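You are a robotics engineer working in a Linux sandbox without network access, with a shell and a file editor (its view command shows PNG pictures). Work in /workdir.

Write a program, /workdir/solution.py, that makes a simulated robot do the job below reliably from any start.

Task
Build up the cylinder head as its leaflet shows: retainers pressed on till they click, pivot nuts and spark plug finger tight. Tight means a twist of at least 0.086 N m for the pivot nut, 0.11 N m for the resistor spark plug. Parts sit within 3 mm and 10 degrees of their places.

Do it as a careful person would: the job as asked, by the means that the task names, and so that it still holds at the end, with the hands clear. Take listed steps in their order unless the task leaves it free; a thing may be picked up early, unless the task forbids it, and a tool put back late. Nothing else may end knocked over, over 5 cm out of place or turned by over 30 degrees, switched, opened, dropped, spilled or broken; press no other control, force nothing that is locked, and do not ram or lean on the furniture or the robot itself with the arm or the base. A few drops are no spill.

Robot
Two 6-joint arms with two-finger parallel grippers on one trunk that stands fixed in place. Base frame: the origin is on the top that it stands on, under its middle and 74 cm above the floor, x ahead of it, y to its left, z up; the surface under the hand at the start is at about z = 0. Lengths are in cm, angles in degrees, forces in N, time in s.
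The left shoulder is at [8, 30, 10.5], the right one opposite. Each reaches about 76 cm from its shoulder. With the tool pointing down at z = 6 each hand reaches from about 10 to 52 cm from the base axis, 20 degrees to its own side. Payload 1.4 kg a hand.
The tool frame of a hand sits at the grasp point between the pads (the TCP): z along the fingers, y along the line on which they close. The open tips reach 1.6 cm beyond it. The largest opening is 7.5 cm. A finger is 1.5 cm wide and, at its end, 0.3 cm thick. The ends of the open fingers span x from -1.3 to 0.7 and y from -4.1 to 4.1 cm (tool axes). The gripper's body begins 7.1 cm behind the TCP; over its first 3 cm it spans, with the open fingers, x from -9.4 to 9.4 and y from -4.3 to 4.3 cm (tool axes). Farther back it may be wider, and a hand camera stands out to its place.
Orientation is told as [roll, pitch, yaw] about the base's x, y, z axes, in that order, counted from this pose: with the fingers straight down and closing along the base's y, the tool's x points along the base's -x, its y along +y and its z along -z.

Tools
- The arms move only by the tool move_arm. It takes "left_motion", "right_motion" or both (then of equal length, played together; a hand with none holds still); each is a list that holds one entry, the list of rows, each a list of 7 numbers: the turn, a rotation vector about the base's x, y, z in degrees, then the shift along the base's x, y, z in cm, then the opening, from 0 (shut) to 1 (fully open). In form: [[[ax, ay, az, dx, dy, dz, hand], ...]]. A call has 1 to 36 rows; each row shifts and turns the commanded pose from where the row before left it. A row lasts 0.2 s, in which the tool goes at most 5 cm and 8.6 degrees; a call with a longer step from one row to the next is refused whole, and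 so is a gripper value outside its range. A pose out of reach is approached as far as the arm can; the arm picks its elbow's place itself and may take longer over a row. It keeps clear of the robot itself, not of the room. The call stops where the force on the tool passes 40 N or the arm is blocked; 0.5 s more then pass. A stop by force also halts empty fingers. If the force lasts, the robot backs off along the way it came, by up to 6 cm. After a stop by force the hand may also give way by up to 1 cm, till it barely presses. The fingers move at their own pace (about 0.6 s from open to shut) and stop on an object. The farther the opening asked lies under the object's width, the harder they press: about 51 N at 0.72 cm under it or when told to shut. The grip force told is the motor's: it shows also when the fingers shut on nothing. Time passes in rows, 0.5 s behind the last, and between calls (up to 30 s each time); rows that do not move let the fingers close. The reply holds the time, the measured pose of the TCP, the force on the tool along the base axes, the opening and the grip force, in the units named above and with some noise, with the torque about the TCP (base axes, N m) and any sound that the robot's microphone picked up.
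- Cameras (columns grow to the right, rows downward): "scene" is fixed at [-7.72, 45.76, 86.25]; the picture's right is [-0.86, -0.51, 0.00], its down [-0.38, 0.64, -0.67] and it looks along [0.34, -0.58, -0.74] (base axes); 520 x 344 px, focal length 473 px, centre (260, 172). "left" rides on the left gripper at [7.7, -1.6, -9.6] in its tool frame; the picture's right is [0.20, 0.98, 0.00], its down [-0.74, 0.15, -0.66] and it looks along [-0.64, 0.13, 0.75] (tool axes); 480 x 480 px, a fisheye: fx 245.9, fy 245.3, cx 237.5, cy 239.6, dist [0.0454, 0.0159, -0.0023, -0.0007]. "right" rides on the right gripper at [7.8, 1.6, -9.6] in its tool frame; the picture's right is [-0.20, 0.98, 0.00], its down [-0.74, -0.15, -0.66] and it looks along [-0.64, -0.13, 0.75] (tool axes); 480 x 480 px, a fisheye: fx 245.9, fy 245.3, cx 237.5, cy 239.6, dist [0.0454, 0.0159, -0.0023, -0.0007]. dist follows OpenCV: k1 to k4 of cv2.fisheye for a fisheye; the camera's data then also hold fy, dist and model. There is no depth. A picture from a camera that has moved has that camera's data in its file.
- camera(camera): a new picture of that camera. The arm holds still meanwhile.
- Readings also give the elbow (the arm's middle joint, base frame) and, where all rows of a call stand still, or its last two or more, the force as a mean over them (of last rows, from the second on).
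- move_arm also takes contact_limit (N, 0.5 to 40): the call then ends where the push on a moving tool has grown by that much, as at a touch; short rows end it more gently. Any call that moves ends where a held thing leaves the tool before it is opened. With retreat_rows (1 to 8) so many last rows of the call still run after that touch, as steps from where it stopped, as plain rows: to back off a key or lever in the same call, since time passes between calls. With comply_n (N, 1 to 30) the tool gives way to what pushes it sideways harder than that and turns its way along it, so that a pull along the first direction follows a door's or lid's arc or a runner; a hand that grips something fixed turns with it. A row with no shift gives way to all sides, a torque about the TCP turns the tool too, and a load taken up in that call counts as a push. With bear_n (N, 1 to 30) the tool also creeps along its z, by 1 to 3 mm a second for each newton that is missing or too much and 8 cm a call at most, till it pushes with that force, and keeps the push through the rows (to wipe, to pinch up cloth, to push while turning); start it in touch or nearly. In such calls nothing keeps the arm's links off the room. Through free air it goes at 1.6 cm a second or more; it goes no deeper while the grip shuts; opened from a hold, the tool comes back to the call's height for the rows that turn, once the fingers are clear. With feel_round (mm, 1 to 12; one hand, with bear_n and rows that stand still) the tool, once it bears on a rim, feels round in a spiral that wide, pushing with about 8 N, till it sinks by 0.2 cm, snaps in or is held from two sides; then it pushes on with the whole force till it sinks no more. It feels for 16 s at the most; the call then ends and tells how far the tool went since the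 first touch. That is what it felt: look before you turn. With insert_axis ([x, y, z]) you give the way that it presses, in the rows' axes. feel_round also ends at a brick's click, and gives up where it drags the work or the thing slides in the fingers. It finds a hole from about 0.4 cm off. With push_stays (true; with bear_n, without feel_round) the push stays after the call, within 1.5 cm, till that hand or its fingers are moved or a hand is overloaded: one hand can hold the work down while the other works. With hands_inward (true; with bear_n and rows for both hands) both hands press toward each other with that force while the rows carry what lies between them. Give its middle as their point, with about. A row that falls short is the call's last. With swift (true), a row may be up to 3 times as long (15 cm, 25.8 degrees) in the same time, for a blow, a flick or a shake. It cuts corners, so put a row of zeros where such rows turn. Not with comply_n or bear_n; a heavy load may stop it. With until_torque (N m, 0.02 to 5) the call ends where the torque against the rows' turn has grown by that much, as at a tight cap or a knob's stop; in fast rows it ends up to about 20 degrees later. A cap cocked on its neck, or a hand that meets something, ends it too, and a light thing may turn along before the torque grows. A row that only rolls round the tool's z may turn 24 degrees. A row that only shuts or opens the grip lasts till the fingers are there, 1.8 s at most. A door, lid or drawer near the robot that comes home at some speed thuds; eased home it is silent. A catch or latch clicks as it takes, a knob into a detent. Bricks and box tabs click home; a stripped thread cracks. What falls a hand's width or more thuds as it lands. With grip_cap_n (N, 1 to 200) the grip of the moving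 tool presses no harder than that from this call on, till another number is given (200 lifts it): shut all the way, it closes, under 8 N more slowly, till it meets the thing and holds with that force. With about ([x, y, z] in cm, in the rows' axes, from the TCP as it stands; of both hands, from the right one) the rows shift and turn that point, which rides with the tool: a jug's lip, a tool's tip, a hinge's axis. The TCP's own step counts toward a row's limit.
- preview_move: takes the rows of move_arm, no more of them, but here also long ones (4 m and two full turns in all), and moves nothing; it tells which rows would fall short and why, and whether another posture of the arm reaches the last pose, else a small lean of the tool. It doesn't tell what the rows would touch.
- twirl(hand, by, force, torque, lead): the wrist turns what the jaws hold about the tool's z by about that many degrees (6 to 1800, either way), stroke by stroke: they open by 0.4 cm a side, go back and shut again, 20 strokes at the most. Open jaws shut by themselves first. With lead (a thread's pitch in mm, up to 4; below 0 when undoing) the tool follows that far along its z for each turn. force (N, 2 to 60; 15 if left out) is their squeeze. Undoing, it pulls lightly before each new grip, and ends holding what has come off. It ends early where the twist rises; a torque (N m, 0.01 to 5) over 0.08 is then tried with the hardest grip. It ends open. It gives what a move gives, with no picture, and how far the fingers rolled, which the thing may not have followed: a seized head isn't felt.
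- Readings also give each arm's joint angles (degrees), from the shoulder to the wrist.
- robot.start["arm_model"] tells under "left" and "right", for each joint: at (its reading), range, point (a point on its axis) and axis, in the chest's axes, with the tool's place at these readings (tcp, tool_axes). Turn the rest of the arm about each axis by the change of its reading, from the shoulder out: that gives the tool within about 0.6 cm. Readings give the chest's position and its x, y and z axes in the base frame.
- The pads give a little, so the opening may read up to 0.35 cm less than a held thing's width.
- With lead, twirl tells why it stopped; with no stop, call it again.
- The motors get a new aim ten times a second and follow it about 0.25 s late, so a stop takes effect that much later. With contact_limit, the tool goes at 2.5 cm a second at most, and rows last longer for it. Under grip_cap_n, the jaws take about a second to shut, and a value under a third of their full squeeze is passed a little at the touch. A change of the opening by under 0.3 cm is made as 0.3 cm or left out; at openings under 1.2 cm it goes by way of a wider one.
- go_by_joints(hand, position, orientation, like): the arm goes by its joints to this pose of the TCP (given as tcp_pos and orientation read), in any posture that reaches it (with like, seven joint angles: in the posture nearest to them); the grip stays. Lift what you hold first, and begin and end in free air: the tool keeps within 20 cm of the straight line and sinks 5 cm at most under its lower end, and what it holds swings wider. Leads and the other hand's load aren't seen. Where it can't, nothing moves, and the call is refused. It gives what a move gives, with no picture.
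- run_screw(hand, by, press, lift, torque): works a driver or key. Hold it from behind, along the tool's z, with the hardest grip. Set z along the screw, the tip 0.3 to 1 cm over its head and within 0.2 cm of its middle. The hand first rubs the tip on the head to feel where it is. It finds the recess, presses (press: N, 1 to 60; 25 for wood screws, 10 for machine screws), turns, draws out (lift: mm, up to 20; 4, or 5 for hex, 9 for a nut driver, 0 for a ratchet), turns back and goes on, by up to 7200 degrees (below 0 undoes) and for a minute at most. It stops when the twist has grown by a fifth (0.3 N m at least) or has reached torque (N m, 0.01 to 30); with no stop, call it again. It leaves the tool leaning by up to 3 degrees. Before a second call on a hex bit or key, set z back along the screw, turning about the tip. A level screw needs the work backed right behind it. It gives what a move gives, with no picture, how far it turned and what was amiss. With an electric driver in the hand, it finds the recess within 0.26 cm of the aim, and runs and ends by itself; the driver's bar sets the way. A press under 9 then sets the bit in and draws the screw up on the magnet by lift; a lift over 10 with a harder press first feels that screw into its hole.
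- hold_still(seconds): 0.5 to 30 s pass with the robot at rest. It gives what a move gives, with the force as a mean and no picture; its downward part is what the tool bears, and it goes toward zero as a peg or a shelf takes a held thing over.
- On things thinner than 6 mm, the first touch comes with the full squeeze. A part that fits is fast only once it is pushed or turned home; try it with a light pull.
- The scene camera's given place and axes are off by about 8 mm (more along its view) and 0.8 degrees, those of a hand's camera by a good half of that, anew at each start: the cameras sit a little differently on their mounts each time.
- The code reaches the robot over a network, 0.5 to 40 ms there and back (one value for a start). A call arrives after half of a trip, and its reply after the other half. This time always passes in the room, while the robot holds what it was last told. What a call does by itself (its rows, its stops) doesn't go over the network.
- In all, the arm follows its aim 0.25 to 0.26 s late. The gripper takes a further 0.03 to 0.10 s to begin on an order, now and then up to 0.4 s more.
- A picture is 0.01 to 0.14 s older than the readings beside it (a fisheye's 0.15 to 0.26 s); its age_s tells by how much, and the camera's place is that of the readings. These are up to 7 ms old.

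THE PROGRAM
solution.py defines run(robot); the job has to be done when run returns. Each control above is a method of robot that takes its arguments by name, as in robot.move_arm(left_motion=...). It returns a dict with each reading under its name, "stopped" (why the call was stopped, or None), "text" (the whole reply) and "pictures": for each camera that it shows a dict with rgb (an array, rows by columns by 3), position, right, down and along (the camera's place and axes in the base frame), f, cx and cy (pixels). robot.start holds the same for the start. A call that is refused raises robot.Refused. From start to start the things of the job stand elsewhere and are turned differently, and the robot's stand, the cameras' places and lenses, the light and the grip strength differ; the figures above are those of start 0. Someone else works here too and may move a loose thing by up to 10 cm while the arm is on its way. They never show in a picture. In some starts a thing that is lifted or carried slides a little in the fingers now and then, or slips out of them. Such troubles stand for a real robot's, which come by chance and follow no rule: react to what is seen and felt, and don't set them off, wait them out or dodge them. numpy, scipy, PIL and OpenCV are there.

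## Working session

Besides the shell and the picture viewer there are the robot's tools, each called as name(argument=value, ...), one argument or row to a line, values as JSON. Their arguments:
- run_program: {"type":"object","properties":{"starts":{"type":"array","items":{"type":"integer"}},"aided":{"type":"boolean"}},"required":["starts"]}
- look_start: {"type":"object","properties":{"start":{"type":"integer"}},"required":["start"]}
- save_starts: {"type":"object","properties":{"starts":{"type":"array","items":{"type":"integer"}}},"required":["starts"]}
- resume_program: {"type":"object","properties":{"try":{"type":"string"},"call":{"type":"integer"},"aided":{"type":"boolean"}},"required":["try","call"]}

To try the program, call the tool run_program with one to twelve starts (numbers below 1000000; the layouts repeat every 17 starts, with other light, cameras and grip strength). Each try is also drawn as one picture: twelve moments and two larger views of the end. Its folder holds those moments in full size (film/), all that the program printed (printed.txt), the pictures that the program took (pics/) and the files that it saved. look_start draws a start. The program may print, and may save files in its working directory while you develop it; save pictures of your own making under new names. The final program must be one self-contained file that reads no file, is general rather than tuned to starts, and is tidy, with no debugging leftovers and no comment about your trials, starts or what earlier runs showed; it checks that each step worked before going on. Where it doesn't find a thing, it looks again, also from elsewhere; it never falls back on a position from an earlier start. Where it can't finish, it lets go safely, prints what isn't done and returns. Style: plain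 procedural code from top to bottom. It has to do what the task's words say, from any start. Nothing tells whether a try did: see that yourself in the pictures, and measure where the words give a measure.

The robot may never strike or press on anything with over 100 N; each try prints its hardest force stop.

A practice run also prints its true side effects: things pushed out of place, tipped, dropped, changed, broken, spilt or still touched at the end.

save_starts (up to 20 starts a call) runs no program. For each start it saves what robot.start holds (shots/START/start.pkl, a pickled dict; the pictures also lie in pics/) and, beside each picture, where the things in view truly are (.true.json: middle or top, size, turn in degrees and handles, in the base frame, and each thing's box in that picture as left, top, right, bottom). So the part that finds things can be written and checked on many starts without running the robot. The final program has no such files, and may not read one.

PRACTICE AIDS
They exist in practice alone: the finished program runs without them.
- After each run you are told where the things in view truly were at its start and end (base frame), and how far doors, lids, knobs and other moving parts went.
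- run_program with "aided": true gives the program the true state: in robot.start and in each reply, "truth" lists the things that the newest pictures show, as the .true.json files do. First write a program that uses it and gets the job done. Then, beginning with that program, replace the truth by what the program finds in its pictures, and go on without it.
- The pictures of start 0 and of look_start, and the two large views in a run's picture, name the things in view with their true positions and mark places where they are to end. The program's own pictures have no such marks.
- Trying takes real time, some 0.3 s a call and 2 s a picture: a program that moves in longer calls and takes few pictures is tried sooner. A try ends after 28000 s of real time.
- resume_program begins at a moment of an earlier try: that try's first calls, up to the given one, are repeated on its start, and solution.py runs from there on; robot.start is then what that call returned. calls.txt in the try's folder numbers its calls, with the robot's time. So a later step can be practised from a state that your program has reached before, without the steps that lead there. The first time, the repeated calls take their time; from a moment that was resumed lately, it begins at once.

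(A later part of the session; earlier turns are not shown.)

```bash
cd /workdir && cat src/a_base.py src/b_shapes.py
```

```text
"""Builds up the cylinder head as its leaflet shows.

Lengths are in cm and angles in degrees. A pose is a 4 x 4 matrix.
"""
from functools import lru_cache

import cv2
import numpy as np
from numpy.linalg import inv, norm
from scipy.spatial import ConvexHull, cKDTree

HANDS = ("left", "right")
JOB = {}
ARM = {}
THINGS = []


# ---------------------------------------------------------------- poses

def at(x=0.0, y=0.0, z=0.0):
    pose = np.tile(np.eye(4), np.broadcast(x, y, z).shape + (1, 1))
    pose[..., 0, 3], pose[..., 1, 3], pose[..., 2, 3] = x, y, z
    return pose


def about(axis, angle):
    i, j = (axis + 1) % 3, (axis + 2) % 3
    cos, sin = np.cos(np.radians(angle)), np.sin(np.radians(angle))
    pose = np.tile(np.eye(4), np.shape(angle) + (1, 1))
    pose[..., i, i], pose[..., i, j], pose[..., j, i], pose[..., j, j] = cos, -sin, sin, cos
    return pose


def rx(angle):
    return about(0, angle)


def ry(angle):
    return about(1, angle)


def rz(angle):
    return about(2, angle)


def from_step(step):
    """The pose of a shift and a rotation vector."""
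    pose = at(*step[:3])
    pose[:3, :3] = cv2.Rodrigues(np.radians(step[3:]))[0]
    return pose


def to_step(pose):
    return np.r_[pose[:3, 3], np.degrees(cv2.Rodrigues(pose[:3, :3].copy())[0][:, 0])]


def from_axes(position, axes):
    u, _, v = np.linalg.svd(np.array(axes, float).T)
    pose = at(*position)
    pose[:3, :3] = u @ v
    return pose


def carry(pose, points):
    return np.asarray(points) @ pose[..., :3, :3].swapaxes(-1, -2) + pose[..., None, :3, 3]


def unit(vectors):
    return vectors / (norm(vectors, axis=-1, keepdims=True) + 1e-12)


def between(start, end, count):
    """Poses along the straight way from start (left out) to end."""
    step = to_step(inv(start) @ end)
    return np.array([start @ from_step(step * k / count) for k in range(1, count + 1)])


def downward(yaw, lean=0.0):
    """Fingers down and leaning away from the camera's side by lean, the whole turned by yaw."""
    return rz(yaw) @ ry(180 - np.asarray(lean))


# ---------------------------------------------------------------- the arms' geometry

def learn_arm(hand, start):
    """Reduces the arm's model to a base, three links in a plane and a wrist."""
    model, used = start["arm_model"][hand], [0, 1, 3, 4, 5, 6]
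    chest = np.array(start["chest position"])
    points, axes = np.array(model["point"])[used] + chest, unit(np.array(model["axis"])[used])
    tool = from_axes(model["tcp"] + chest, model["tool_axes"])
    wrist = points[4] + axes[4] * np.linalg.lstsq(np.c_[axes[4], -axes[5]], points[5] - points[4], rcond=None)[0][0]
    outward = unit(np.array([axes[1, 1], -axes[1, 0]]))
    plane = np.array([[(p[:2] - points[0, :2]) @ outward, p[2]] for p in (*points[1:4], wrist)])
    arm = ARM[hand] = dict(base=points[0, :2], shoulder=plane[0], links=norm(np.diff(plane, axis=0), axis=1),
                           tip=at(*carry(inv(tool), [wrist])[0] * -1), grip=1.0, held=None, lag=np.zeros(6))
    sign = np.sign([axes[0, 2], 1, 1, 1, axes[4] @ np.r_[outward, 0], axes[5] @ tool[:3, 2]])
    limits = read_joints(hand, tool)[:, None] + sign[:, None] * (np.array(model["range"]) - np.c_[model["at"]])[used]
    arm["limits"] = np.sort(limits, axis=1)


def read_pose(hand, joints):
    """The tool's pose as the robot reckons it from its joints."""
    arm, joints = ARM[hand], np.asarray(joints)
    slopes = np.cumsum(joints[..., 1:4], axis=-1)
    out = arm["shoulder"][0] + np.sin(np.radians(slopes)) @ arm["links"]
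    up = arm["shoulder"][1] + np.cos(np.radians(slopes)) @ arm["links"]
    return (at(*arm["base"]) @ rz(joints[..., 0]) @ at(out, 0, up) @ ry(slopes[..., 2])
            @ rx(-joints[..., 4]) @ rz(joints[..., 5]) @ arm["tip"])


def read_joints(hand, pose):
    """The inverse of read_pose; not a number where the pose is too far."""
    arm = ARM[hand]
    wrist = at(*-arm["base"]) @ pose @ inv(arm["tip"])
    yaw = np.arctan2(wrist[..., 1, 3], wrist[..., 0, 3])
    wrist = rz(-np.degrees(yaw)) @ wrist
    slope = np.arctan2(wrist[..., 0, 2], wrist[..., 2, 2]) % (2 * np.pi)
    level = ry(-np.degrees(slope)) @ wrist
    upper, fore, last = arm["links"]
    out = wrist[..., 0, 3] - last * np.sin(slope) - arm["shoulder"][0]
    up = wrist[..., 2, 3] - last * np.cos(slope) - arm["shoulder"][1]
    cos = (out ** 2 + up ** 2 - upper ** 2 - fore ** 2) / (2 * upper * fore)
    elbow = np.arccos(np.where(abs(cos) < 1, cos, np.nan))
    shoulder = np.arctan2(out, up) - np.arctan2(fore * np.sin(elbow), upper + fore * np.cos(elbow))
    return np.degrees(np.stack([yaw, shoulder, elbow, slope - shoulder - elbow, np.arcsin(wrist[..., 1, 2].clip(-1, 1)),
                                np.arctan2(-level[..., 0, 1], level[..., 0, 0])], axis=-1))


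def errors_of(hand, state):
    """An arm's joint offsets, base error and tool error in the calibration's state."""
    own = state[18 * HANDS.index(hand):]
    base = at(*ARM[hand]["base"])
    return own[:6], base @ from_step(own[6:12]) @ inv(base), from_step(own[12:18])


def true_pose(hand, joints, state=None):
    offsets, base, tool = errors_of(hand, JOB["state"] if state is None else state)
    return base @ read_pose(hand, joints + offsets) @ tool


def joints_for(hand, pose):
    offsets, base, tool = errors_of(hand, JOB["state"])
    return read_joints(hand, inv(base) @ pose @ inv(tool)) - offsets


def leeway(hand, joints):
    """How far the joints are from the nearest of their limits."""
    limits = ARM[hand]["limits"]
    return np.nan_to_num(np.minimum(joints - limits[:, 0], limits[:, 1] - joints).min(axis=-1), nan=-99)


def joints_now(hand):
    roll, pitch, yaw = JOB["reply"][hand + "_orientation"]
    return read_joints(hand, at(*JOB["reply"][hand + "_tcp_pos"]) @ rz(yaw) @ ry(pitch) @ rx(roll) @ ry(180))


def tool_now(hand):
    return true_pose(hand, joints_now(hand))


def width_now(hand):
    return JOB["reply"][hand + "_grip_width"]


def head_pose(state=None):
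    x, y, yaw = (JOB["state"] if state is None else state)[36:]
    return at(x, y) @ rz(yaw)


def calibrate(misfit, weight):
    """Takes one more measurement into the estimate of both arms' errors and the head's place."""
    before, state = JOB["state"], JOB["state"].copy()
    for _ in range(3):
        now = misfit(state)
        slope = np.array([misfit(state + 1e-3 * e) - now for e in np.eye(len(state))]).T * 1e3
        known = JOB["known"] + slope.T @ weight @ slope
        state = state - np.linalg.solve(known, slope.T @ weight @ now + JOB["known"] @ (state - before))
    JOB.update(state=state, known=known)


# ---------------------------------------------------------------- shapes

UNSEEN, ANY, DARK, GREY, STEEL, BRASS = range(6)
DECK = 8.42
STUD_TOP = 13.94
SIDES = (-2.1, 2.1)
VALVE_X, ROD_X, PLUG_X = -2.5, 2.0, -7.2
ROD_LENGTH = 11.5
ROD_HOLES = (-2.2, 2.2)
MOUNT = {
    "left": from_axes([7.8, -1.6, -9.65], [[0.203, 0.979, 0], [-0.738, 0.153, -0.657], [-0.643, 0.133, 0.754]]),
    "right": from_axes([7.8, 1.6, -9.65], [[-0.203, 0.979, 0], [-0.738, -0.153, -0.657], [-0.643, -0.133, 0.754]]),
}


def ring(radius, z, x=0.0, y=0.0, corners=20):
    angle = np.arange(corners) * 2 * np.pi / corners
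    return np.c_[x + radius * np.cos(angle), y + radius * np.sin(angle), np.full(corners, z)]


def drum(radius, low, high, x=0.0, y=0.0, corners=20):
    return np.r_[ring(radius, low, x, y, corners), ring(radius, high, x, y, corners)]


def block(x0, x1, y0, y1, z0, z1):
    return np.array([[x, y, z] for x in (x0, x1) for y in (y0, y1) for z in (z0, z1)], float)


def rounded(x0, x1, half, radius, z):
    centres = [(x1 - radius, half - radius), (x0 + radius, half - radius),
               (x0 + radius, radius - half), (x1 - radius, radius - half)]
    return np.concatenate([np.roll(ring(radius, z, x, y, 24), -6 * k, axis=0)[:7] for k, (x, y) in enumerate(centres)])


def shape(solids, loops=()):
    """Convex solids (corners, look of the outline, look of the creases) and flat loops (corners, look)."""
    ends, normals, looks, owners, planes = [], [], [], [], []
    for owner, (corners, outline, crease) in enumerate(solids):
        hull = ConvexHull(corners)
        for i, neighbours in enumerate(hull.neighbors):
            for k, j in enumerate(neighbours):
                bend = hull.equations[i, :3] @ hull.equations[j, :3]
                if j > i and bend < 0.99999:
                    ends.append(corners[np.delete(hull.simplices[i], k)])
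                    normals.append(hull.equations[[i, j], :3])
                    looks.append([outline, crease if bend < 0.75 else UNSEEN])
                    owners.append(owner)
        planes.append(hull.equations[np.unique(hull.equations.round(5), axis=0, return_index=True)[1]])
    for corners, look in loops:
        normal = unit(np.cross(corners[1] - corners[0], corners[len(corners) // 2] - corners[0]))
        for pair in zip(corners, np.roll(corners, -1, axis=0)):
            ends.append(pair)
            normals.append([normal, normal])
            looks.append([UNSEEN, look])
            owners.append(-1)
    dots = np.concatenate([np.linspace(a, b, int(norm(b - a) / 0.5) + 2) for a, b in ends])
    return dict(ends=np.array(ends), normals=np.array(normals), looks=np.array(looks), owners=np.array(owners),
                planes=np.concatenate(planes), firsts=np.cumsum([0] + [len(p) for p in planes[:-1]]),
                outlines=np.array([solid[1] for solid in solids]), corners=np.concatenate([s[0] for s in solids]),
                dots=dots[np.unique((dots / 0.45).round(), axis=0, return_index=True)[1]])


def head_shape():
    """Origin on the table between the studs, x toward the holes for the push rods."""
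    top = rounded(-8.8, 4.4, 5.5, 1.4, DECK)
    solids = [(np.r_[top, top - [0, 0, 0.25]], UNSEEN, UNSEEN),
              (np.r_[rounded(-8.7, 4.3, 5.4, 1.4, DECK - 0.1), rounded(-8.7, 4.3, 5.4, 1.4, 2.4)], UNSEEN, UNSEEN),
              (block(-9.15, 5.1, -6.55, 6.55, 0, 1), GREY, UNSEEN)]
    loops = [(top, GREY), (ring(0.71, DECK, PLUG_X), DARK), (ring(1.3, DECK, PLUG_X, corners=28), ANY),
             (rounded(-4.19, 3.46, 4.18, 1, DECK + 0.45), ANY)]
    for y in SIDES:
        solids += [(drum(0.58, DECK, 12.29, 0, y), DARK, UNSEEN), (drum(0.415, 12.29, STUD_TOP, 0, y), DARK, UNSEEN),
                   (drum(0.745, DECK, 9.09, VALVE_X, y), ANY, UNSEEN), (drum(0.3, DECK, 10.5, VALVE_X, y), ANY, UNSEEN),
                   (drum(0.26, 10.5, 12.31, VALVE_X, y), ANY, UNSEEN)]
        loops.append((ring(0.418, DECK, ROD_X, y), DARK))
    return shape(solids, loops)


def guide_shape():
    """Origin between the holes for the studs, x toward the channel."""
    solids = [(block(-0.96, 0.965, -3.31, 3.31, 0, 0.21), BRASS, UNSEEN),
              (block(0.965, 3.035, -3.31, 3.31, 1.36, 1.61), BRASS, ANY),
              (block(0.965, 1.165, -3.31, 3.31, 0, 1.36), BRASS, UNSEEN),
              (block(2.835, 3.035, -3.31, 3.31, 0, 1.36), BRASS, UNSEEN)]
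    return shape(solids, [(ring(0.64, 0.21, 0, y), ANY) for y in SIDES] + [(ring(0.376, 1.61, ROD_X, y), DARK) for y in SIDES])


def rocker_shape():
    """Origin under the hole, x toward the dome for the push rod."""
    half = np.r_[ring(0.88, 0, ROD_X, corners=16)[:5], [[-1.2, 0.92, 0], [-3.06, 0.62, 0]]]
    plate = np.r_[half, half * [1, -1, 1]]
    wall = np.array([[x, y, z] for y in (0.78, 0.9)
                     for x, z in ((-1.09, 0.76), (-1.09, 1.38), (-0.72, 1.69), (0.76, 1.69), (2.01, 1.07), (2.01, 0.76))])
    lug = block(-2.95, -1.92, 0.38, 0.62, 0, 0.49)
    solids = [np.r_[plate + [0, 0, 0.49], plate + [0, 0, 0.76]], wall, wall * [1, -1, 1], lug, lug * [1, -1, 1],
              np.r_[ring(0.57, 0.76, ROD_X), ring(0.43, 1.04, ROD_X), ring(0.17, 1.19, ROD_X)], drum(0.66, 0.1, 0.49, ROD_X)]
    pad = block(-3.03, -2.03, -0.45, 0.45, 0.79, 0.79)[[0, 4, 6, 2]]
    return shape([(corners, STEEL, UNSEEN) for corners in solids], [(ring(0.43, 0.76), DARK), (pad, ANY)])


def rod_shape():
    end = np.r_[ring(0.1, 0.02, corners=12), ring(0.23, 0.1, corners=12), ring(0.3, 0.3, corners=12)]
    return shape([(np.r_[end, [0, 0, ROD_LENGTH] - end], ANY, UNSEEN)])


SHAPES = {
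    "head": head_shape(),
    "stand": shape([(block(-1.6, 1.6, -8.4, 4.05, 0, 2.6), ANY, ANY), (block(-1.58, 1.58, -9.55, 5.2, 0, 0.1), ANY, UNSEEN)],
                   [(ring(0.37, 2.6, 0, y), DARK) for y in ROD_HOLES] + [(ring(0.7, 2.6, 0, -6.6), DARK)]),
    "guide": guide_shape(),
    "rocker": rocker_shape(),
    "rod": rod_shape(),
    "spring": shape([(drum(1.02, 0.05, 2.95), GREY, UNSEEN)]),
    "retainer": shape([(np.r_[drum(1.09, 0.54, 0.84), drum(1.03, 0.48, 0.9)], BRASS, UNSEEN), (drum(0.68, 0, 0.5), BRASS, UNSEEN)],
                      [(ring(0.35, 0.9), ANY)]),
    "nut": shape([(carry(rz(30), drum(0.866, 1.16, 2.36, corners=6)), BRASS, ANY),
                  (np.r_[ring(0.57, 0), drum(0.665, 0.3, 1.16)], BRASS, UNSEEN)],
                 [(ring(0.425, 0)[::-1], DARK), (ring(0.425, 2.36), DARK)]),
    "plug": shape([(drum(0.69, 0, 1.19), DARK, UNSEEN), (drum(1.015, 1.19, 1.95), ANY, UNSEEN),
                   (drum(1.03, 1.95, 3.05), UNSEEN, UNSEEN), (np.r_[ring(0.65, 3.05), ring(0.59, 6.38)], GREY, UNSEEN),
                   (drum(0.23, 6.38, 7.3), ANY, UNSEEN)]),
}


@lru_cache(128)
def hand_shape(width):
    """The gripper in the tool's frame at an opening, with its camera."""
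    def section(z, front, back, inner, outer, outer_back):
        return np.array([[front, inner, z], [front, outer, z], [back, inner, z], [back, outer_back, z]])

    tip, middle = section(1.455, 0.603, -0.575, 0.008, 0.289, 0.289), section(-0.943, 0.561, -2.654, 0.069, 0.707, 0.5)
    root = section(-5.1, 0.632, -6.469, 0.36, 2.339, 1.5)
    finger = [(np.r_[tip, middle], DARK), (np.r_[middle, root], DARK), (block(-6, 0.9, 0.1, 2.6, -7.4, -4.8), UNSEEN)]
    solids = [((corners + [0, width / 2, 0]) * [1, side, 1], look, UNSEEN) for side in (1, -1) for corners, look in finger]
    return shape(solids + [(block(-9.4, 0.6, -4.6, 4.6, -10, -6.6), UNSEEN, UNSEEN),
                           (drum(2.833, -17, -9.8, -4.4, corners=40), DARK, UNSEEN)])
```

```bash
cd /workdir && cat src/c_see.py src/d_move.py
```

```text
# ---------------------------------------------------------------- fitting shapes to the hand cameras' pictures

def to_pixels(view, points):
    radius = np.hypot(points[:, 0], points[:, 1]) + 1e-12
    angle = np.arctan2(radius, points[:, 2])
    bent = angle * np.polyval([*view["dist"][::-1], 1], angle ** 2)
    return points[:, :2] * (bent / radius)[:, None] * [view["f"], view["fy"]] + [view["cx"], view["cy"]]


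def to_rays(view, pixels):
    flat = (np.asarray(pixels, float) - [view["cx"], view["cy"]]) / [view["f"], view["fy"]]
    angle = bent = norm(flat, axis=1)
    for _ in range(8):
        angle = bent / np.polyval([*view["dist"][::-1], 1], angle ** 2)
    return np.c_[unit(flat) * np.sin(angle)[:, None], np.cos(angle)]


def in_picture(view, pixels):
    return (pixels > 4).all(axis=1) & (pixels < 475).all(axis=1) & (norm(pixels - [view["cx"], view["cy"]], axis=1) < 272)


def crossed(form, eye, points, grow=-0.02, far=1.0):
    """Which of a shape's solids lie on the line of sight to each point."""
    near = form["planes"][:, :3] @ eye + form["planes"][:, 3] - grow
    fall = near - (points @ form["planes"][:, :3].T + form["planes"][:, 3] - grow)
    cut = near / np.where(abs(fall) < 1e-9, 1e-9, fall)
    enter = np.maximum.reduceat(np.where(fall > 0, cut, np.where(near > 0, np.inf, 0)), form["firsts"], axis=1)
    leave = np.minimum.reduceat(np.where(fall < 0, cut, far), form["firsts"], axis=1)
    return enter < np.minimum(leave, far)


def unhidden(points, screens):
    """Which points (camera's frame) no screen hides. A screen is a shape, its pose and a margin."""
    free = np.ones(len(points), bool)
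    for form, pose, margin in screens:
        back = inv(pose)
        free[free] = ~crossed(form, back[:3, 3], carry(back, points[free]), margin).any(axis=1)
    return free


def edge_points(view, form, pose, screens, gap):
    """Points along the edges that a shape shows at a pose in the camera's frame, gap pixels apart."""
    eye, (first, last) = inv(pose)[:3, 3], form["ends"].swapaxes(0, 1)
    facing = np.einsum("ekj,ej->ek", form["normals"], eye - first) > 0
    outline = facing[:, 0] != facing[:, 1]
    looks = np.where(outline, form["looks"][:, 0], np.where(facing[:, 0], form["looks"][:, 1], UNSEEN))
    edges = np.flatnonzero(looks)
    lengths = norm(to_pixels(view, carry(pose, first[edges])) - to_pixels(view, carry(pose, last[edges])), axis=1) / gap
    marks = np.r_[0, np.cumsum(lengths)]
    along = np.arange(0.5, marks[-1])
    which = np.searchsorted(marks, along) - 1
    edges = edges[which]
    points = first[edges] + ((along - marks[which]) / lengths[which])[:, None] * (last - first)[edges]
    pixels = to_pixels(view, carry(pose, points))
    keep = in_picture(view, pixels) & unhidden(carry(pose, points), [(form, pose, -0.02), *screens])
    edges, points, pixels = edges[keep], points[keep], pixels[keep]
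    ways = unit(last - first)[edges]
    normals = unit(to_pixels(view, carry(pose, points + 0.01 * ways)) - pixels)[:, ::-1] * [-1, 1]
    outward = np.where(form["owners"][edges, None] < 0, np.cross(ways, form["normals"][edges, 0]), form["normals"][edges].sum(axis=1))
    normals *= np.sign(((to_pixels(view, carry(pose, points + 0.01 * outward)) - pixels) * normals).sum(axis=1) + 1e-12)[:, None]
    behind = crossed(form, eye, carry(inv(pose), to_rays(view, pixels + 0.8 * normals)), 0, 1e3)
    keep = ~((behind & (form["outlines"] == looks[edges, None])).any(axis=1) & outline[edges] & (looks[edges] != ANY))
    return dict(points=points[keep], pixels=pixels[keep], normals=normals[keep], looks=looks[edges][keep])


def edge_strength(view, edge, reach):
    """How much the picture resembles each point's edge, every half pixel along its normal."""
    steps = np.arange(-reach - 1, reach + 1.01, 0.5)
    colour = 0
    for side in (-1, 0, 1):
        spots = (edge["pixels"] + side * edge["normals"][:, ::-1] * [1, -1])[:, None] + steps[:, None] * edge["normals"][:, None]
        colour = colour + cv2.remap(view["image"], spots.astype(np.float32), None, cv2.INTER_LINEAR, borderMode=cv2.BORDER_REPLICATE) / 3
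    rise, level = colour[:, 3:-1] - colour[:, 1:-3], (colour[:, 4:] + colour[:, :-4]) / 2 + 15
    lighter = rise.mean(axis=2) / level.mean(axis=2)
    bluer = rise[..., 2] / level[..., 2] - rise[..., 0] / level[..., 0]
    looks = edge["looks"][:, None]
    dark, grey = lighter.clip(0), 2 * (-bluer).clip(0)
    return steps[2:-2], np.select([looks == DARK, looks == GREY, looks == STEEL, looks == BRASS],
                                  [dark, grey, np.hypot(0.6 * dark, grey), np.hypot(2 * bluer.clip(0), 0.5 * lighter)],
                                  np.hypot(lighter, 2 * bluer))


def edge_peaks(steps, strength):
    before, middle, after = strength[:, :-2], strength[:, 1:-1], strength[:, 2:]
    peak = (middle > before) & (middle >= after) & (middle > 0.035)
    places = steps[1:-1] + 0.25 * (before - after) / np.where(peak, before - 2 * middle + after, -1)
    weights = np.where(peak, middle ** 2 / (middle ** 2 + 0.01), 0)
    best = np.argsort(-weights, axis=1)[:, :6]
    return np.take_along_axis(places, best, axis=1), np.take_along_axis(weights, best, axis=1)


def nearest_peak(places, weights, expected, blur):
    share = weights * np.exp(-0.5 * ((places - expected[:, None]) / blur) ** 2)
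    total = share.sum(axis=1)
    return (share * places).sum(axis=1) / (total + 1e-9), total / (total + 0.15)


def edge_slopes(view, pose, edge):
    """How the points move along their normals as the shape shifts and turns in its own frame."""
    seen = carry(pose, edge["points"])
    slopes = np.stack([((to_pixels(view, seen + 1e-3 * pose[:3, k]) - edge["pixels"]) * edge["normals"]).sum(axis=1)
                       for k in range(3)], axis=1) * 1e3
    return np.c_[slopes, np.radians(np.cross(edge["points"], slopes))]


def fit(view, form, pose, trust, screens=(), blurs=(4, 2, 1, 0.6), prior=None, gap=2.0):
    """Draws a shape (posed in the camera's frame) onto the picture's edges; trust weighs the prior pose.

    Gives the pose, the share of its edges that were found, and the weight of what the picture tells.
    """
    prior = pose if prior is None else prior
    for blur in blurs:
        edge = edge_points(view, form, pose, screens, gap)
        if len(edge["pixels"]) < 8:
            return pose, 0.0, np.zeros((6, 6))
        peaks = edge_peaks(*edge_strength(view, edge, np.ceil(3 * blur + 1)))
        slopes, home, step = edge_slopes(view, pose, edge), to_step(inv(pose) @ prior), np.zeros(6)
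        for _ in range(10):
            places, weights = nearest_peak(*peaks, slopes @ step, blur)
            weighted = slopes.T * weights / (4 * blur ** 2)
            step = np.linalg.solve(weighted @ slopes + trust, weighted @ places + trust @ home)
        pose = pose @ from_step(step)
    return pose, nearest_peak(*peaks, slopes @ step, 0.6)[1].mean(), weighted @ slopes


def best_shifts(view, form, pose, screens, reach, count=1):
    """The poses to which sliding the shape across the picture, by up to reach pixels, fits it best."""
    edge = edge_points(view, form, pose, screens, 3)
    if len(edge["pixels"]) < 8:
        return [pose]
    steps, strength = edge_strength(view, edge, int(reach * 1.5))
    strength = cv2.GaussianBlur((strength ** 2 / (strength ** 2 + 0.01)).astype(np.float32), (9, 1), 3)
    grid = np.arange(-reach, reach + 1, 1.5)
    shifts = np.stack(np.meshgrid(grid, grid), axis=-1).reshape(-1, 2)
    index = ((shifts @ edge["normals"].T - steps[0]) * 2).round().astype(int).clip(0, len(steps) - 1)
    scores, middle, poses = strength[np.arange(len(strength)), index].mean(axis=1), edge["pixels"].mean(axis=0), []
    for _ in range(count):
        shift = shifts[scores.argmax()]
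        scores[norm(shifts - shift, axis=1) < 6] = 0
        poses.append(from_step(np.r_[0, 0, 0, np.degrees(np.cross(*to_rays(view, [middle, middle + shift])))]) @ pose)
    return poses


def within(*spreads):
    """The trust in a pose that may be off by so much along and about its own axes."""
    return np.diag(np.array(spreads, float) ** -2.0)


def view_of(hand, picture):
    return dict(picture, hand=hand, image=picture["rgb"].astype(np.float32), joints=joints_now(hand), width=width_now(hand))


def look(hand):
    return view_of(hand, JOB["robot"].camera(camera=hand)["pictures"][hand])


def camera_of(view, state=None):
    return true_pose(view["hand"], view["joints"], state) @ ARM[view["hand"]]["mount"]


def find_mount(views):
    """Where the camera sits on its gripper, from pictures of the open fingers."""
    hand, found = views[0]["hand"], []
    lever = np.eye(6)
    lever[:3, 3:] = np.radians(np.cross(np.eye(3), MOUNT[hand][:3, 3]).T)
    trust = lever.T @ within(0.4, 0.4, 0.4, 0.3, 0.3, 0.3) @ lever
    for view in views:
        pose = fit(view, hand_shape(round(view["width"], 1)), inv(MOUNT[hand]), trust, blurs=(10, 7, 4, 2, 1, 0.6))[0]
        found.append(to_step(inv(MOUNT[hand]) @ inv(pose)))
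    ARM[hand]["mount"] = MOUNT[hand] @ from_step(np.median(found, axis=0))


def place_of(thing):
    """A thing's pose in the room, or in the hand that holds it."""
    for hand in HANDS:
        if ARM[hand]["held"] is thing:
            return tool_now(hand) @ thing["in_hand"]
    return head_pose() @ thing["on_head"] if "on_head" in thing else thing["pose"]


def screens_in(view, skip=None):
    """All that may hide something in a view."""
    back = inv(camera_of(view))
    screens = [(hand_shape(round(width_now(hand), 1)), back @ tool_now(hand), 0.15 if hand == view["hand"] else 0.5) for hand in HANDS]
    return screens + [(thing["shape"], back @ place_of(thing), 0.1) for thing in THINGS if thing is not skip]


def see_head(view, reach=0, learn=True):
    """The head's pose as this view tells it, or None. It also serves to calibrate the arm."""
    camera, form, screens = camera_of(view), SHAPES["head"], screens_in(view, JOB["head"])
    guess = inv(camera) @ head_pose()
    trust = within(2, 2, 2, 4, 4, 4) if reach else within(0.7, 0.7, 0.7, 1, 1, 1)
    fits = [fit(view, form, start, trust, screens, (5, 3, 2, 1, 0.6) if reach else (3, 2, 1, 0.6), gap=3)
            for start in (best_shifts(view, form, guess, screens, reach, 3) if reach else [guess])]
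    pose, score, told = max(fits, key=lambda result: result[1])
    view["head_score"] = score
    if score < 0.42:
        return None
    if learn:
        weight = inv(inv(told + 1e-6 * np.eye(6)) + inv(within(0.08, 0.08, 0.08, 0.25, 0.25, 0.2)))
        calibrate(lambda state: to_step(inv(pose) @ inv(camera_of(view, state)) @ head_pose(state)), weight)
    return camera_of(view) @ pose


# ---------------------------------------------------------------- moving

FRICTION = np.array([0.35, 0.55, 0.6, 0.45, 0.45, 0.38])
FULL_OPENING = 7.5
CAMERA_BOX = shape([(carry(at(7.8, 0, -9.65) @ ry(-41), block(-1.9, 1.9, -3.5, 3.5, -3.4, 0.3)), UNSEEN, UNSEEN),
                    (block(0, 7, -2.5, 2.5, -13, -9.5), UNSEEN, UNSEEN)])


def take_command(hand):
    """Makes the commanded pose a known one: where the tool is."""
    reply, arm = JOB["reply"], ARM[hand]
    arm.update(command=read_pose(hand, joints_now(hand)), lag=np.zeros(6))
    try:
        JOB["reply"] = JOB["robot"].go_by_joints(hand=hand, position=reply[hand + "_tcp_pos"],
                                                 orientation=reply[hand + "_orientation"], like=reply[hand + "_joint angles"])
    except JOB["robot"].Refused:
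        pass


def send(hand, commands, grips, **options):
    """Plays commanded poses as rows. False if the call was stopped."""
    arm, rows = ARM[hand], []
    for before, after, grip in zip([arm["command"], *commands], commands, grips):
        rows.append([*to_step(after @ inv(before))[3:], *(after - before)[:3, 3], grip])
    for first in range(0, len(rows), 36):
        part = np.array(rows[first:first + 36], float)
        reply = JOB["reply"] = JOB["robot"].move_arm(**{hand + "_motion": [part.tolist()]}, **options)
        arm.update(command=commands[first + len(part) - 1], grip=part[-1, 6])
        if "now the measured" in reply["text"]:
            arm.update(command=read_pose(hand, joints_now(hand)), lag=np.zeros(6))
            return False
        if reply["stopped"] or "out of reach" in reply["text"]:
            take_command(hand)
            return False
    return True


def commands_for(hand, path):
    """Commanded poses that lead the joints along a path in spite of their friction."""
    arm, commands = ARM[hand], []
    before = joints_now(hand)
    lag = ((read_joints(hand, arm["command"]) - before) / FRICTION).clip(-1, 1)
    last = arm["command"]
    for joints in path:
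        lag = (lag + (joints - before) / 0.2).clip(-1, 1)
        command, before = read_pose(hand, joints + FRICTION * lag), joints
        step = to_step(inv(last) @ command)
        commands += list(between(last, command, int(max(norm(step[:3]) / 4.8, norm(step[3:]) / 8.4)) + 1))
        last = command
    return commands


def follow(hand, path, grip=None, **options):
    commands = commands_for(hand, path)
    return send(hand, commands + commands[-1:], [ARM[hand]["grip"] if grip is None else grip] * (len(commands) + 1), **options)


def line_to(hand, pose, step=1.0, start=None):
    """The joints along a straight line to a pose."""
    start = tool_now(hand) if start is None else start
    way = to_step(inv(start) @ pose)
    return joints_for(hand, between(start, pose, int(max(norm(way[:3]) / step, norm(way[3:]) / 6)) + 1))


def slide(hand, pose, step=1.0, **options):
    path = line_to(hand, pose, step)
    return leeway(hand, path).min() > 0 and follow(hand, path, **options)


def set_grip(hand, width, rows=1, **options):
    send(hand, [ARM[hand]["command"]] * (rows + 1), [np.clip(width / FULL_OPENING, 0, 1)] * (rows + 1), **options)


def sweep(hand, start, end):
    """The joints along the straight way between two postures, a row apart."""
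    poses = read_pose(hand, np.linspace(start, end, 9))
    steps = np.array([to_step(step) for step in inv(poses[:-1]) @ poses[1:]])
    count = 8 * max(norm(steps[:, :3], axis=1).max() / 3.5, norm(steps[:, 3:], axis=1).max() / 7.5)
    return np.linspace(start, end, int(count) + 2)[1:]


def arm_balls(hand, joints):
    """Centres of balls of 4 cm radius that cover an arm's links down to the wrist."""
    arm = ARM[hand]
    slopes = np.radians(np.cumsum(joints[..., 1:4], axis=-1))
    links = np.stack([np.sin(slopes), np.cos(slopes)], axis=-1) * arm["links"][:, None]
    shares = np.array([np.clip(t - np.arange(3), 0, 1) for t in np.r_[np.arange(0, 2.01, 0.125), 2.5, 3]])
    flat = arm["shoulder"] + shares @ links
    return carry(at(*arm["base"]) @ rz(joints[..., 0]), np.insert(flat, 1, 0, axis=-1))


def room_dots(hand, skip=(), alone=False):
    """Points on all that this hand has to keep clear of, the other arm included unless alone."""
    other = HANDS[hand == "left"]
    dots = [carry(place_of(thing), thing["shape"]["dots"]) for thing in THINGS
            if thing is not ARM[hand]["held"] and not any(thing is skipped for skipped in skip)]
    dots += [ring(radius, z, *ARM[side]["base"], 30) for side in HANDS for radius, z in ((6.5, 0.5), (6, 4), (6, 8), (6, 12))]
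    dots += [ring(6, z, corners=30) for z in (0.5, 2, 3.5)] + [ring(3.2, z, corners=16) for z in np.arange(5, 50, 1.5)]
    if not alone:
        dots += [ball + ring(5, z, corners=8) for ball in arm_balls(other, joints_now(other)) for z in (-3, 3)]
        dots += [carry(tool_now(other), form["dots"][::4]) for form in (hand_shape(round(width_now(other), 1)), CAMERA_BOX)]
    return np.concatenate(dots)


def depth_outside(form, points):
    return np.maximum.reduceat(points @ form["planes"][:, :3].T + form["planes"][:, 3], form["firsts"], axis=1).min(initial=9)


def clearance(hand, path, dots, width, load=None, enough=-np.inf):
    """The least gap, along a path, between the room and the arm with its load (a shape and its pose in the tool)."""
    gripper, least = hand_shape(round(width, 1)), 9.0
    forms = [(gripper, np.eye(4)), (CAMERA_BOX, np.eye(4))] + ([load] if load else [])
    tools, tree = true_pose(hand, path), cKDTree(dots)
    least = min(least, tree.query(arm_balls(hand, path)[:, 7:].reshape(-1, 3))[0].min() - 4.5)
    for form, offset in forms:
        low, high = form["corners"].min(axis=0) - 3, form["corners"].max(axis=0) + 3
        for tool in tools @ offset:
            if least < enough:
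                return least
            near = carry(inv(tool), dots)
            least = min(least, depth_outside(form, near[((near > low) & (near < high)).all(axis=1)]))
    return least


def height_over_table(hand, path, width, load=None):
    corners = [hand_shape(round(width, 1))["corners"], CAMERA_BOX["corners"]] + ([carry(load[1], load[0]["corners"])] if load else [])
    return carry(true_pose(hand, path), np.concatenate(corners))[..., 2].min()


def load_of(hand):
    thing = ARM[hand]["held"]
    return (thing["shape"], thing["in_hand"]) if thing else None


def travel(hand, pose, width=None):
    """Takes the tool to a pose through free air. False if there is no way."""
    start, end, dots, load = joints_now(hand), joints_for(hand, pose), room_dots(hand), load_of(hand)
    if leeway(hand, end) < 0.5:
        return False
    opening = max(width_now(hand), width or 0)

    def room(path, enough=-np.inf):
        return min(clearance(hand, path, dots, opening, load, enough), height_over_table(hand, path, opening, load))

    def free(first, last):
        path = np.linspace(first, last, 2 * len(sweep(hand, first, last)) + 1)
        return room(path, need) > need

    need = min(1.5, room(np.array([start, end])) - 0.25)
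    stops = [[]]
    if not free(start, end):
        random = np.random.default_rng(0)
        lifted = [joints_for(hand, at(z=rise) @ tool) for tool in (tool_now(hand), pose) for rise in (3, 6, 10)]
        vias = start + (end - start) * random.uniform(-0.1, 1.1, (150, 1))
        vias += random.normal([0, -12, -8, -8, 0, 0], [14, 14, 14, 14, 8, 10], vias.shape)
        vias = [via for via in (*lifted, *vias) if leeway(hand, via) > 2]
        vias.sort(key=lambda via: norm(via - start) + norm(end - via))
        onward, back, stops = [], [], []
        for via in vias:
            if room(via[None], need) < need:
                continue
            reached, leads = free(start, via), free(via, end)
            if reached and leads:
                stops = [[via]]
            elif reached:
                stops = [[via, other] for other in back[:3] if free(via, other)]
                onward.append(via)
            elif leads:
                stops = [[other, via] for other in onward[:3] if free(other, via)]
                back.append(via)
            if stops:
                break
    if not stops:
        return False
    postures = [start, *stops[0], end]
    path = np.concatenate([sweep(hand, first, last) for first, last in zip(postures, postures[1:])])
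    return follow(hand, path, None if width is None else width / FULL_OPENING)


def settle(hand, pose, point=(0, 0, 0), tolerance=0.08, tries=5):
    """Brings a point that rides with the tool to where it is at this pose. The joints stick, so each try backs off first."""
    aim = goal = joints_for(hand, pose)
    rising = joints_for(hand, at(z=0.5) @ pose) - goal
    back = np.array([1.0, *np.clip(3 * rising[1:4], -3, 3), 1.6, 1.6])
    for attempt in range(tries):
        miss = (carry(pose, [point]) - carry(tool_now(hand), [point]))[0]
        if norm(miss * [1, 1, 0.4]) < tolerance:
            break
        follow(hand, [aim + back * share for share in (0.5, 1, 1, 0.75, 0.5, 0.25, 0)])
        aim = aim + (goal - joints_now(hand)) * (0.8 if attempt == 0 else 0.5)
    return (carry(pose, [point]) - carry(tool_now(hand), [point]))[0]
```

```bash
cd /workdir && cat src/e_survey.py src/f_handle.py src/g_plan.py
```

```text
# ---------------------------------------------------------------- looking round

def viewpoints(hand, target, nearest, farthest, count=1500, seed=0):
    """Joints of postures from which the hand's camera has a point in free sight below the fingers."""
    random = np.random.default_rng(seed)
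    turns = downward(random.uniform(-180, 180, count), random.uniform(-30, 40, count)) @ rx(random.uniform(-30, 30, count))
    rays = (turns @ ry(random.uniform(-27, -3, count)) @ rx(random.uniform(-18, 18, count)))[:, :3, 2]
    eyes = target - rays * random.uniform(nearest, farthest, (count, 1))
    joints = joints_for(hand, at(*eyes.T) @ turns @ at(*-MOUNT[hand][:3, 3]))
    return joints[leeway(hand, joints) > 4]


def begin(robot):
    """Sets up the arms, with nothing known yet of their errors or of the head's place."""
    spreads = np.r_[np.tile([2.5] * 6 + [1.2] * 3 + [0.8] * 3 + [0.2] * 3 + [0.4] * 3, 2), 30, 30, 10]
    JOB.update(robot=robot, reply=robot.start, state=np.zeros(39), known=within(*spreads))
    THINGS.clear()
    for hand in HANDS:
        learn_arm(hand, robot.start)
        find_mount([view_of(hand, robot.start["pictures"][hand])])
    for hand in HANDS:
        take_command(hand)


def park(hand):
    side = 1 if hand == "left" else -1
    if ARM[hand].get("parked") is not None and norm(joints_now(hand) - ARM[hand]["parked"]) < 5:
        return
    for bearing in (25, 45, 5, 70):
        if travel(hand, at(*ARM[hand]["base"]) @ rz(side * bearing) @ at(24, 0, 22) @ downward(0, 25)):
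            break
    ARM[hand]["parked"] = joints_now(hand)


def calibrate_arm(hand, count=9):
    """Looks at the head from postures that differ as much as they can."""
    dots = room_dots(hand)
    postures = viewpoints(hand, carry(head_pose(), [[-2, 0, DECK]])[0], 15, 30, 4000)
    postures = postures[true_pose(hand, postures)[:, 2, 3] > 12]
    chosen, apart = [], norm(postures - joints_now(hand), axis=1)
    while len(chosen) < count and apart.max() > 0:
        posture = postures[apart.argmax()]
        apart[apart.argmax()] = 0
        if clearance(hand, posture[None], dots, FULL_OPENING) > 2.9:
            chosen.append(posture)
            apart = np.minimum(apart, norm(postures - posture, axis=1))
    views = []
    while chosen:
        posture = chosen.pop(np.argmin(norm(chosen - joints_now(hand), axis=1)))
        if travel(hand, true_pose(hand, posture), FULL_OPENING):
            views.append(look(hand))
            see_head(views[-1], 45 if len(views) < 4 else 15)
    return views


# ---------------------------------------------------------------- handling

def trust_in(axes, *spreads):
    """The trust in a pose whose spreads are told along other axes; axes is the pose seen from those."""
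    turn = np.kron(np.eye(2), axes[:3, :3])
    return turn.T @ within(*spreads) @ turn


def see_on_table(view, thing, reach=0):
    """Corrects the pose of a thing that rests on the table. Gives the share of its edges that were found."""
    camera, form, screens = camera_of(view), thing["shape"], screens_in(view, thing)
    guess = inv(camera) @ thing["pose"]
    trust = trust_in(thing["pose"], 2, 2, 0.005, 0.1, 0.1, 0.1 if thing["kind"] in ("spring", "retainer") else 15)
    if thing["kind"] == "rod":
        trust = within(0.03, 0.03, 0.005, 1, 1, 0.1)
    fits = [fit(view, form, start, trust, screens, (3, 2, 1, 0.6), guess, 1.5)
            for start in (best_shifts(view, form, guess, screens, reach, 2) if reach else [guess])]
    pose, score, _ = max(fits, key=lambda result: result[1])
    thing["pose"] = camera @ pose
    view.setdefault("fits", []).append((thing["kind"], pose, score))
    return score


def see_in_hand(view, blurs=(3, 2, 1, 0.6)):
    """Corrects the held thing's pose in the hand. Gives the share of its edges that were found."""
    arm = ARM[view["hand"]]
    thing = arm["held"]
    upright = arm["level"] @ thing["in_hand"]
    spreads = (0.3, 0.05, 0.005, 0.5, 1 if thing["kind"] in ("guide", "rocker", "plug") else 0.3, 0.5)
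    if thing["kind"] == "rod":
        spreads = (0.005, 0.3, 0.005, 2, 0.02, 0.02)
    pose, score, _ = fit(view, thing["shape"], inv(arm["mount"]) @ thing["gripped"], trust_in(upright, *spreads),
                         screens_in(view, thing), blurs, gap=1.5)
    thing["in_hand"] = arm["mount"] @ pose
    view.setdefault("fits", []).append((thing["kind"], pose, score))
    return score


def tip_height(hand):
    return carry(tool_now(hand), hand_shape(round(width_now(hand), 1))["corners"])[:, 2].min()


def along_sight(hand, pose, height, point=(0, 0, 0)):
    """A pose shifted along the camera's line of sight till a point of it is at a height."""
    place = carry(pose, [point])[0]
    sight = place - (tool_now(hand) @ ARM[hand]["mount"])[:3, 3]
    return at(*sight * (height - place[2]) / sight[2]) @ pose




# ---------------------------------------------------------------- choosing hand, grasp and way

ROUND = np.arange(0, 360, 15)
PARTS = {
    "guide": dict(width=6.62, gap=0.44, force=35, pads=(1.9, 0, 1.0), depth=0.9, yaws=(0, 180), leans=range(-10, 36, 5),
                  rests=[at(-1)]),
    "rocker": dict(width=1.94, gap=0.6, force=35, pads=(0.2, 0, 1.1), depth=0.9, yaws=(0, 180), leans=range(-10, 36, 5),
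                   rests=[at()]),
    "spring": dict(width=2.1, gap=0.55, force=20, pads=(0, 0, 2.1), depth=0.9, yaws=ROUND, leans=range(-10, 36, 5),
                   rests=[at()]),
    "retainer": dict(width=2.2, gap=0.55, force=35, pads=(0, 0, 0.7), depth=1.15, yaws=ROUND, leans=range(-10, 26, 5),
                     rests=[at()]),
    "rod": dict(width=0.6, gap=0.7, force=35, pads=(0, 0, 10.6), depth=0.9, yaws=ROUND, leans=range(-10, 41, 5),
                rests=[]),
    "nut": dict(width=1.73, gap=0.6, force=35, pads=(0, 0, 1.75), depth=1.15, yaws=ROUND[::2],
                leans=[*range(-125, -54, 10), *range(55, 126, 10)], rests=[at(-1.2, 0, 0.75) @ ry(90)]),
    "plug": dict(width=2.17, gap=0.6, force=40, pads=(0, 0, 2.5), depth=1.0, yaws=ROUND[::2],
                 leans=[*range(-125, -54, 10), *range(55, 126, 10)], rests=[at(-3, 0, 0.97) @ ry(90)]),
}
HOVER = 3.0


def opening_for(kind):
    return min(PARTS[kind]["width"] + 2 * PARTS[kind]["gap"], FULL_OPENING)


def grasps_of(kind):
    """Poses of the tool in a part's frame."""
    part = PARTS[kind]
    yaws, leans = np.meshgrid(part["yaws"], part["leans"])
    return at(*part["pads"]) @ downward(yaws.ravel(), leans.ravel()) @ at(z=-part["depth"])


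def strain(hand, tools, rises):
    """What it costs to work at these poses of the tool and so high above them; infinite where out of reach."""
    room = np.min([leeway(hand, joints_for(hand, at(z=rise) @ tools)) for rise in rises], axis=0)
    lean = np.degrees(np.arccos(-tools[..., 2, 2].clip(-1, 1)))
    return np.where(room > 2.5, 4 / np.maximum(room, 2.5) + (lean / 40) ** 2, np.inf)


def free_spots(thing, count=14):
    """Open places on the table, spread out before the robot."""
    spots = np.array([(x, y, 1.0) for x in range(14, 44, 2) for y in range(-44, 45, 2)])
    others = [carry(place_of(other), other["shape"]["dots"]) for other in THINGS if other is not thing]
    gaps = cKDTree(np.concatenate(others + [ring(10, 1, *ARM[hand]["base"]) for hand in HANDS])[:, :2]).query(spots[:, :2])[0]
    reach = np.min([norm(spots[:, :2] - ARM[hand]["base"], axis=1) for hand in HANDS], axis=0)
    merit, chosen = np.where((gaps > 5) & (reach > 17), np.minimum(gaps, 11) - 0.15 * abs(reach - 28), -np.inf), []
    while len(chosen) < count and merit.max() > -np.inf:
        chosen.append(spots[merit.argmax()])
        merit[norm(spots - chosen[-1], axis=1) < 7] = -np.inf
    return np.array(chosen).reshape(-1, 3)


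def choose_move(thing, goals, entry, lift=HOVER):
    """The first of the fewest and easiest moves that bring a part to one of its goals.

    A goal is entered from entry above it. Gives the hand, the grasp and where to set the part down on
    the way (or the goal's number), or None.
    """
    kind, opening = thing["kind"], opening_for(thing["kind"])
    grasps, spots = grasps_of(kind), free_spots(thing)
    stages = [(thing["pose"][None], (0, lift)), (np.array(goals), (0, entry, entry + 1.5))]
    stages += [((at(*spots[:, :2].T)[:, None] @ rz(ROUND[::2]) @ rest).reshape(-1, 4, 4), (0, HOVER)) for rest in PARTS[kind]["rests"]]
    poses, rises = np.concatenate([stage[0] for stage in stages]), [stage[1] for stage in stages for _ in stage[0]]
    outline, costs = np.r_[hand_shape(round(opening, 1))["corners"], CAMERA_BOX["corners"]], []
    for stage, heights in stages:
        usable = (carry(stage[0] @ grasps, outline)[..., 2].min(axis=1) > 0.02) & (abs((stage[0] @ grasps)[:, 2, 1]) < 0.15)
        cost = np.full((len(stage), 2, len(grasps)), np.inf)
        for number, hand in enumerate(HANDS):
            cost[:, number, usable] = strain(hand, stage[:, None] @ grasps[usable], heights)
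        costs.append(cost.reshape(len(stage), -1))
    costs, checked, is_goal = np.concatenate(costs), set(), np.isin(np.arange(len(poses)), 1 + np.arange(len(goals)))
    dots = {hand: room_dots(hand, [thing], alone=True) for hand in HANDS}
    while True:
        ahead, steps = np.where(is_goal, 0, np.inf), []
        for _ in range(3):
            arrive = costs + ahead[:, None]
            leave = costs + arrive.min(axis=0) + 4
            steps.append((leave.argmin(axis=1), arrive.argmin(axis=0)))
            ahead = np.where(is_goal, 0, leave.min(axis=1))
        if ahead[0] == np.inf:
            return None
        node, route = 0, []
        for grasp_from, node_with in steps[::-1]:
            if not is_goal[node]:
                route += [(node, grasp_from[node]), (node_with[grasp_from[node]], grasp_from[node])]
                node = route[-1][0]
        unchecked = [entry for entry in route if entry not in checked]
        if not unchecked:
            node, number = route[1]
            return HANDS[number // len(grasps)], grasps[number % len(grasps)], node - 1 if is_goal[node] else poses[node]
        for node, number in unchecked:
            hand, tool = HANDS[number // len(grasps)], poses[node] @ grasps[number % len(grasps)]
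            path = joints_for(hand, at(z=np.linspace(0, max(rises[node]), 4)) @ tool)
            gap = clearance(hand, path, dots[hand], opening, enough=0.1)
            costs[node, number] += np.inf if gap < 0.1 else 0.4 * max(1 / gap - 1.2, 0)
            checked.add((node, number))
```

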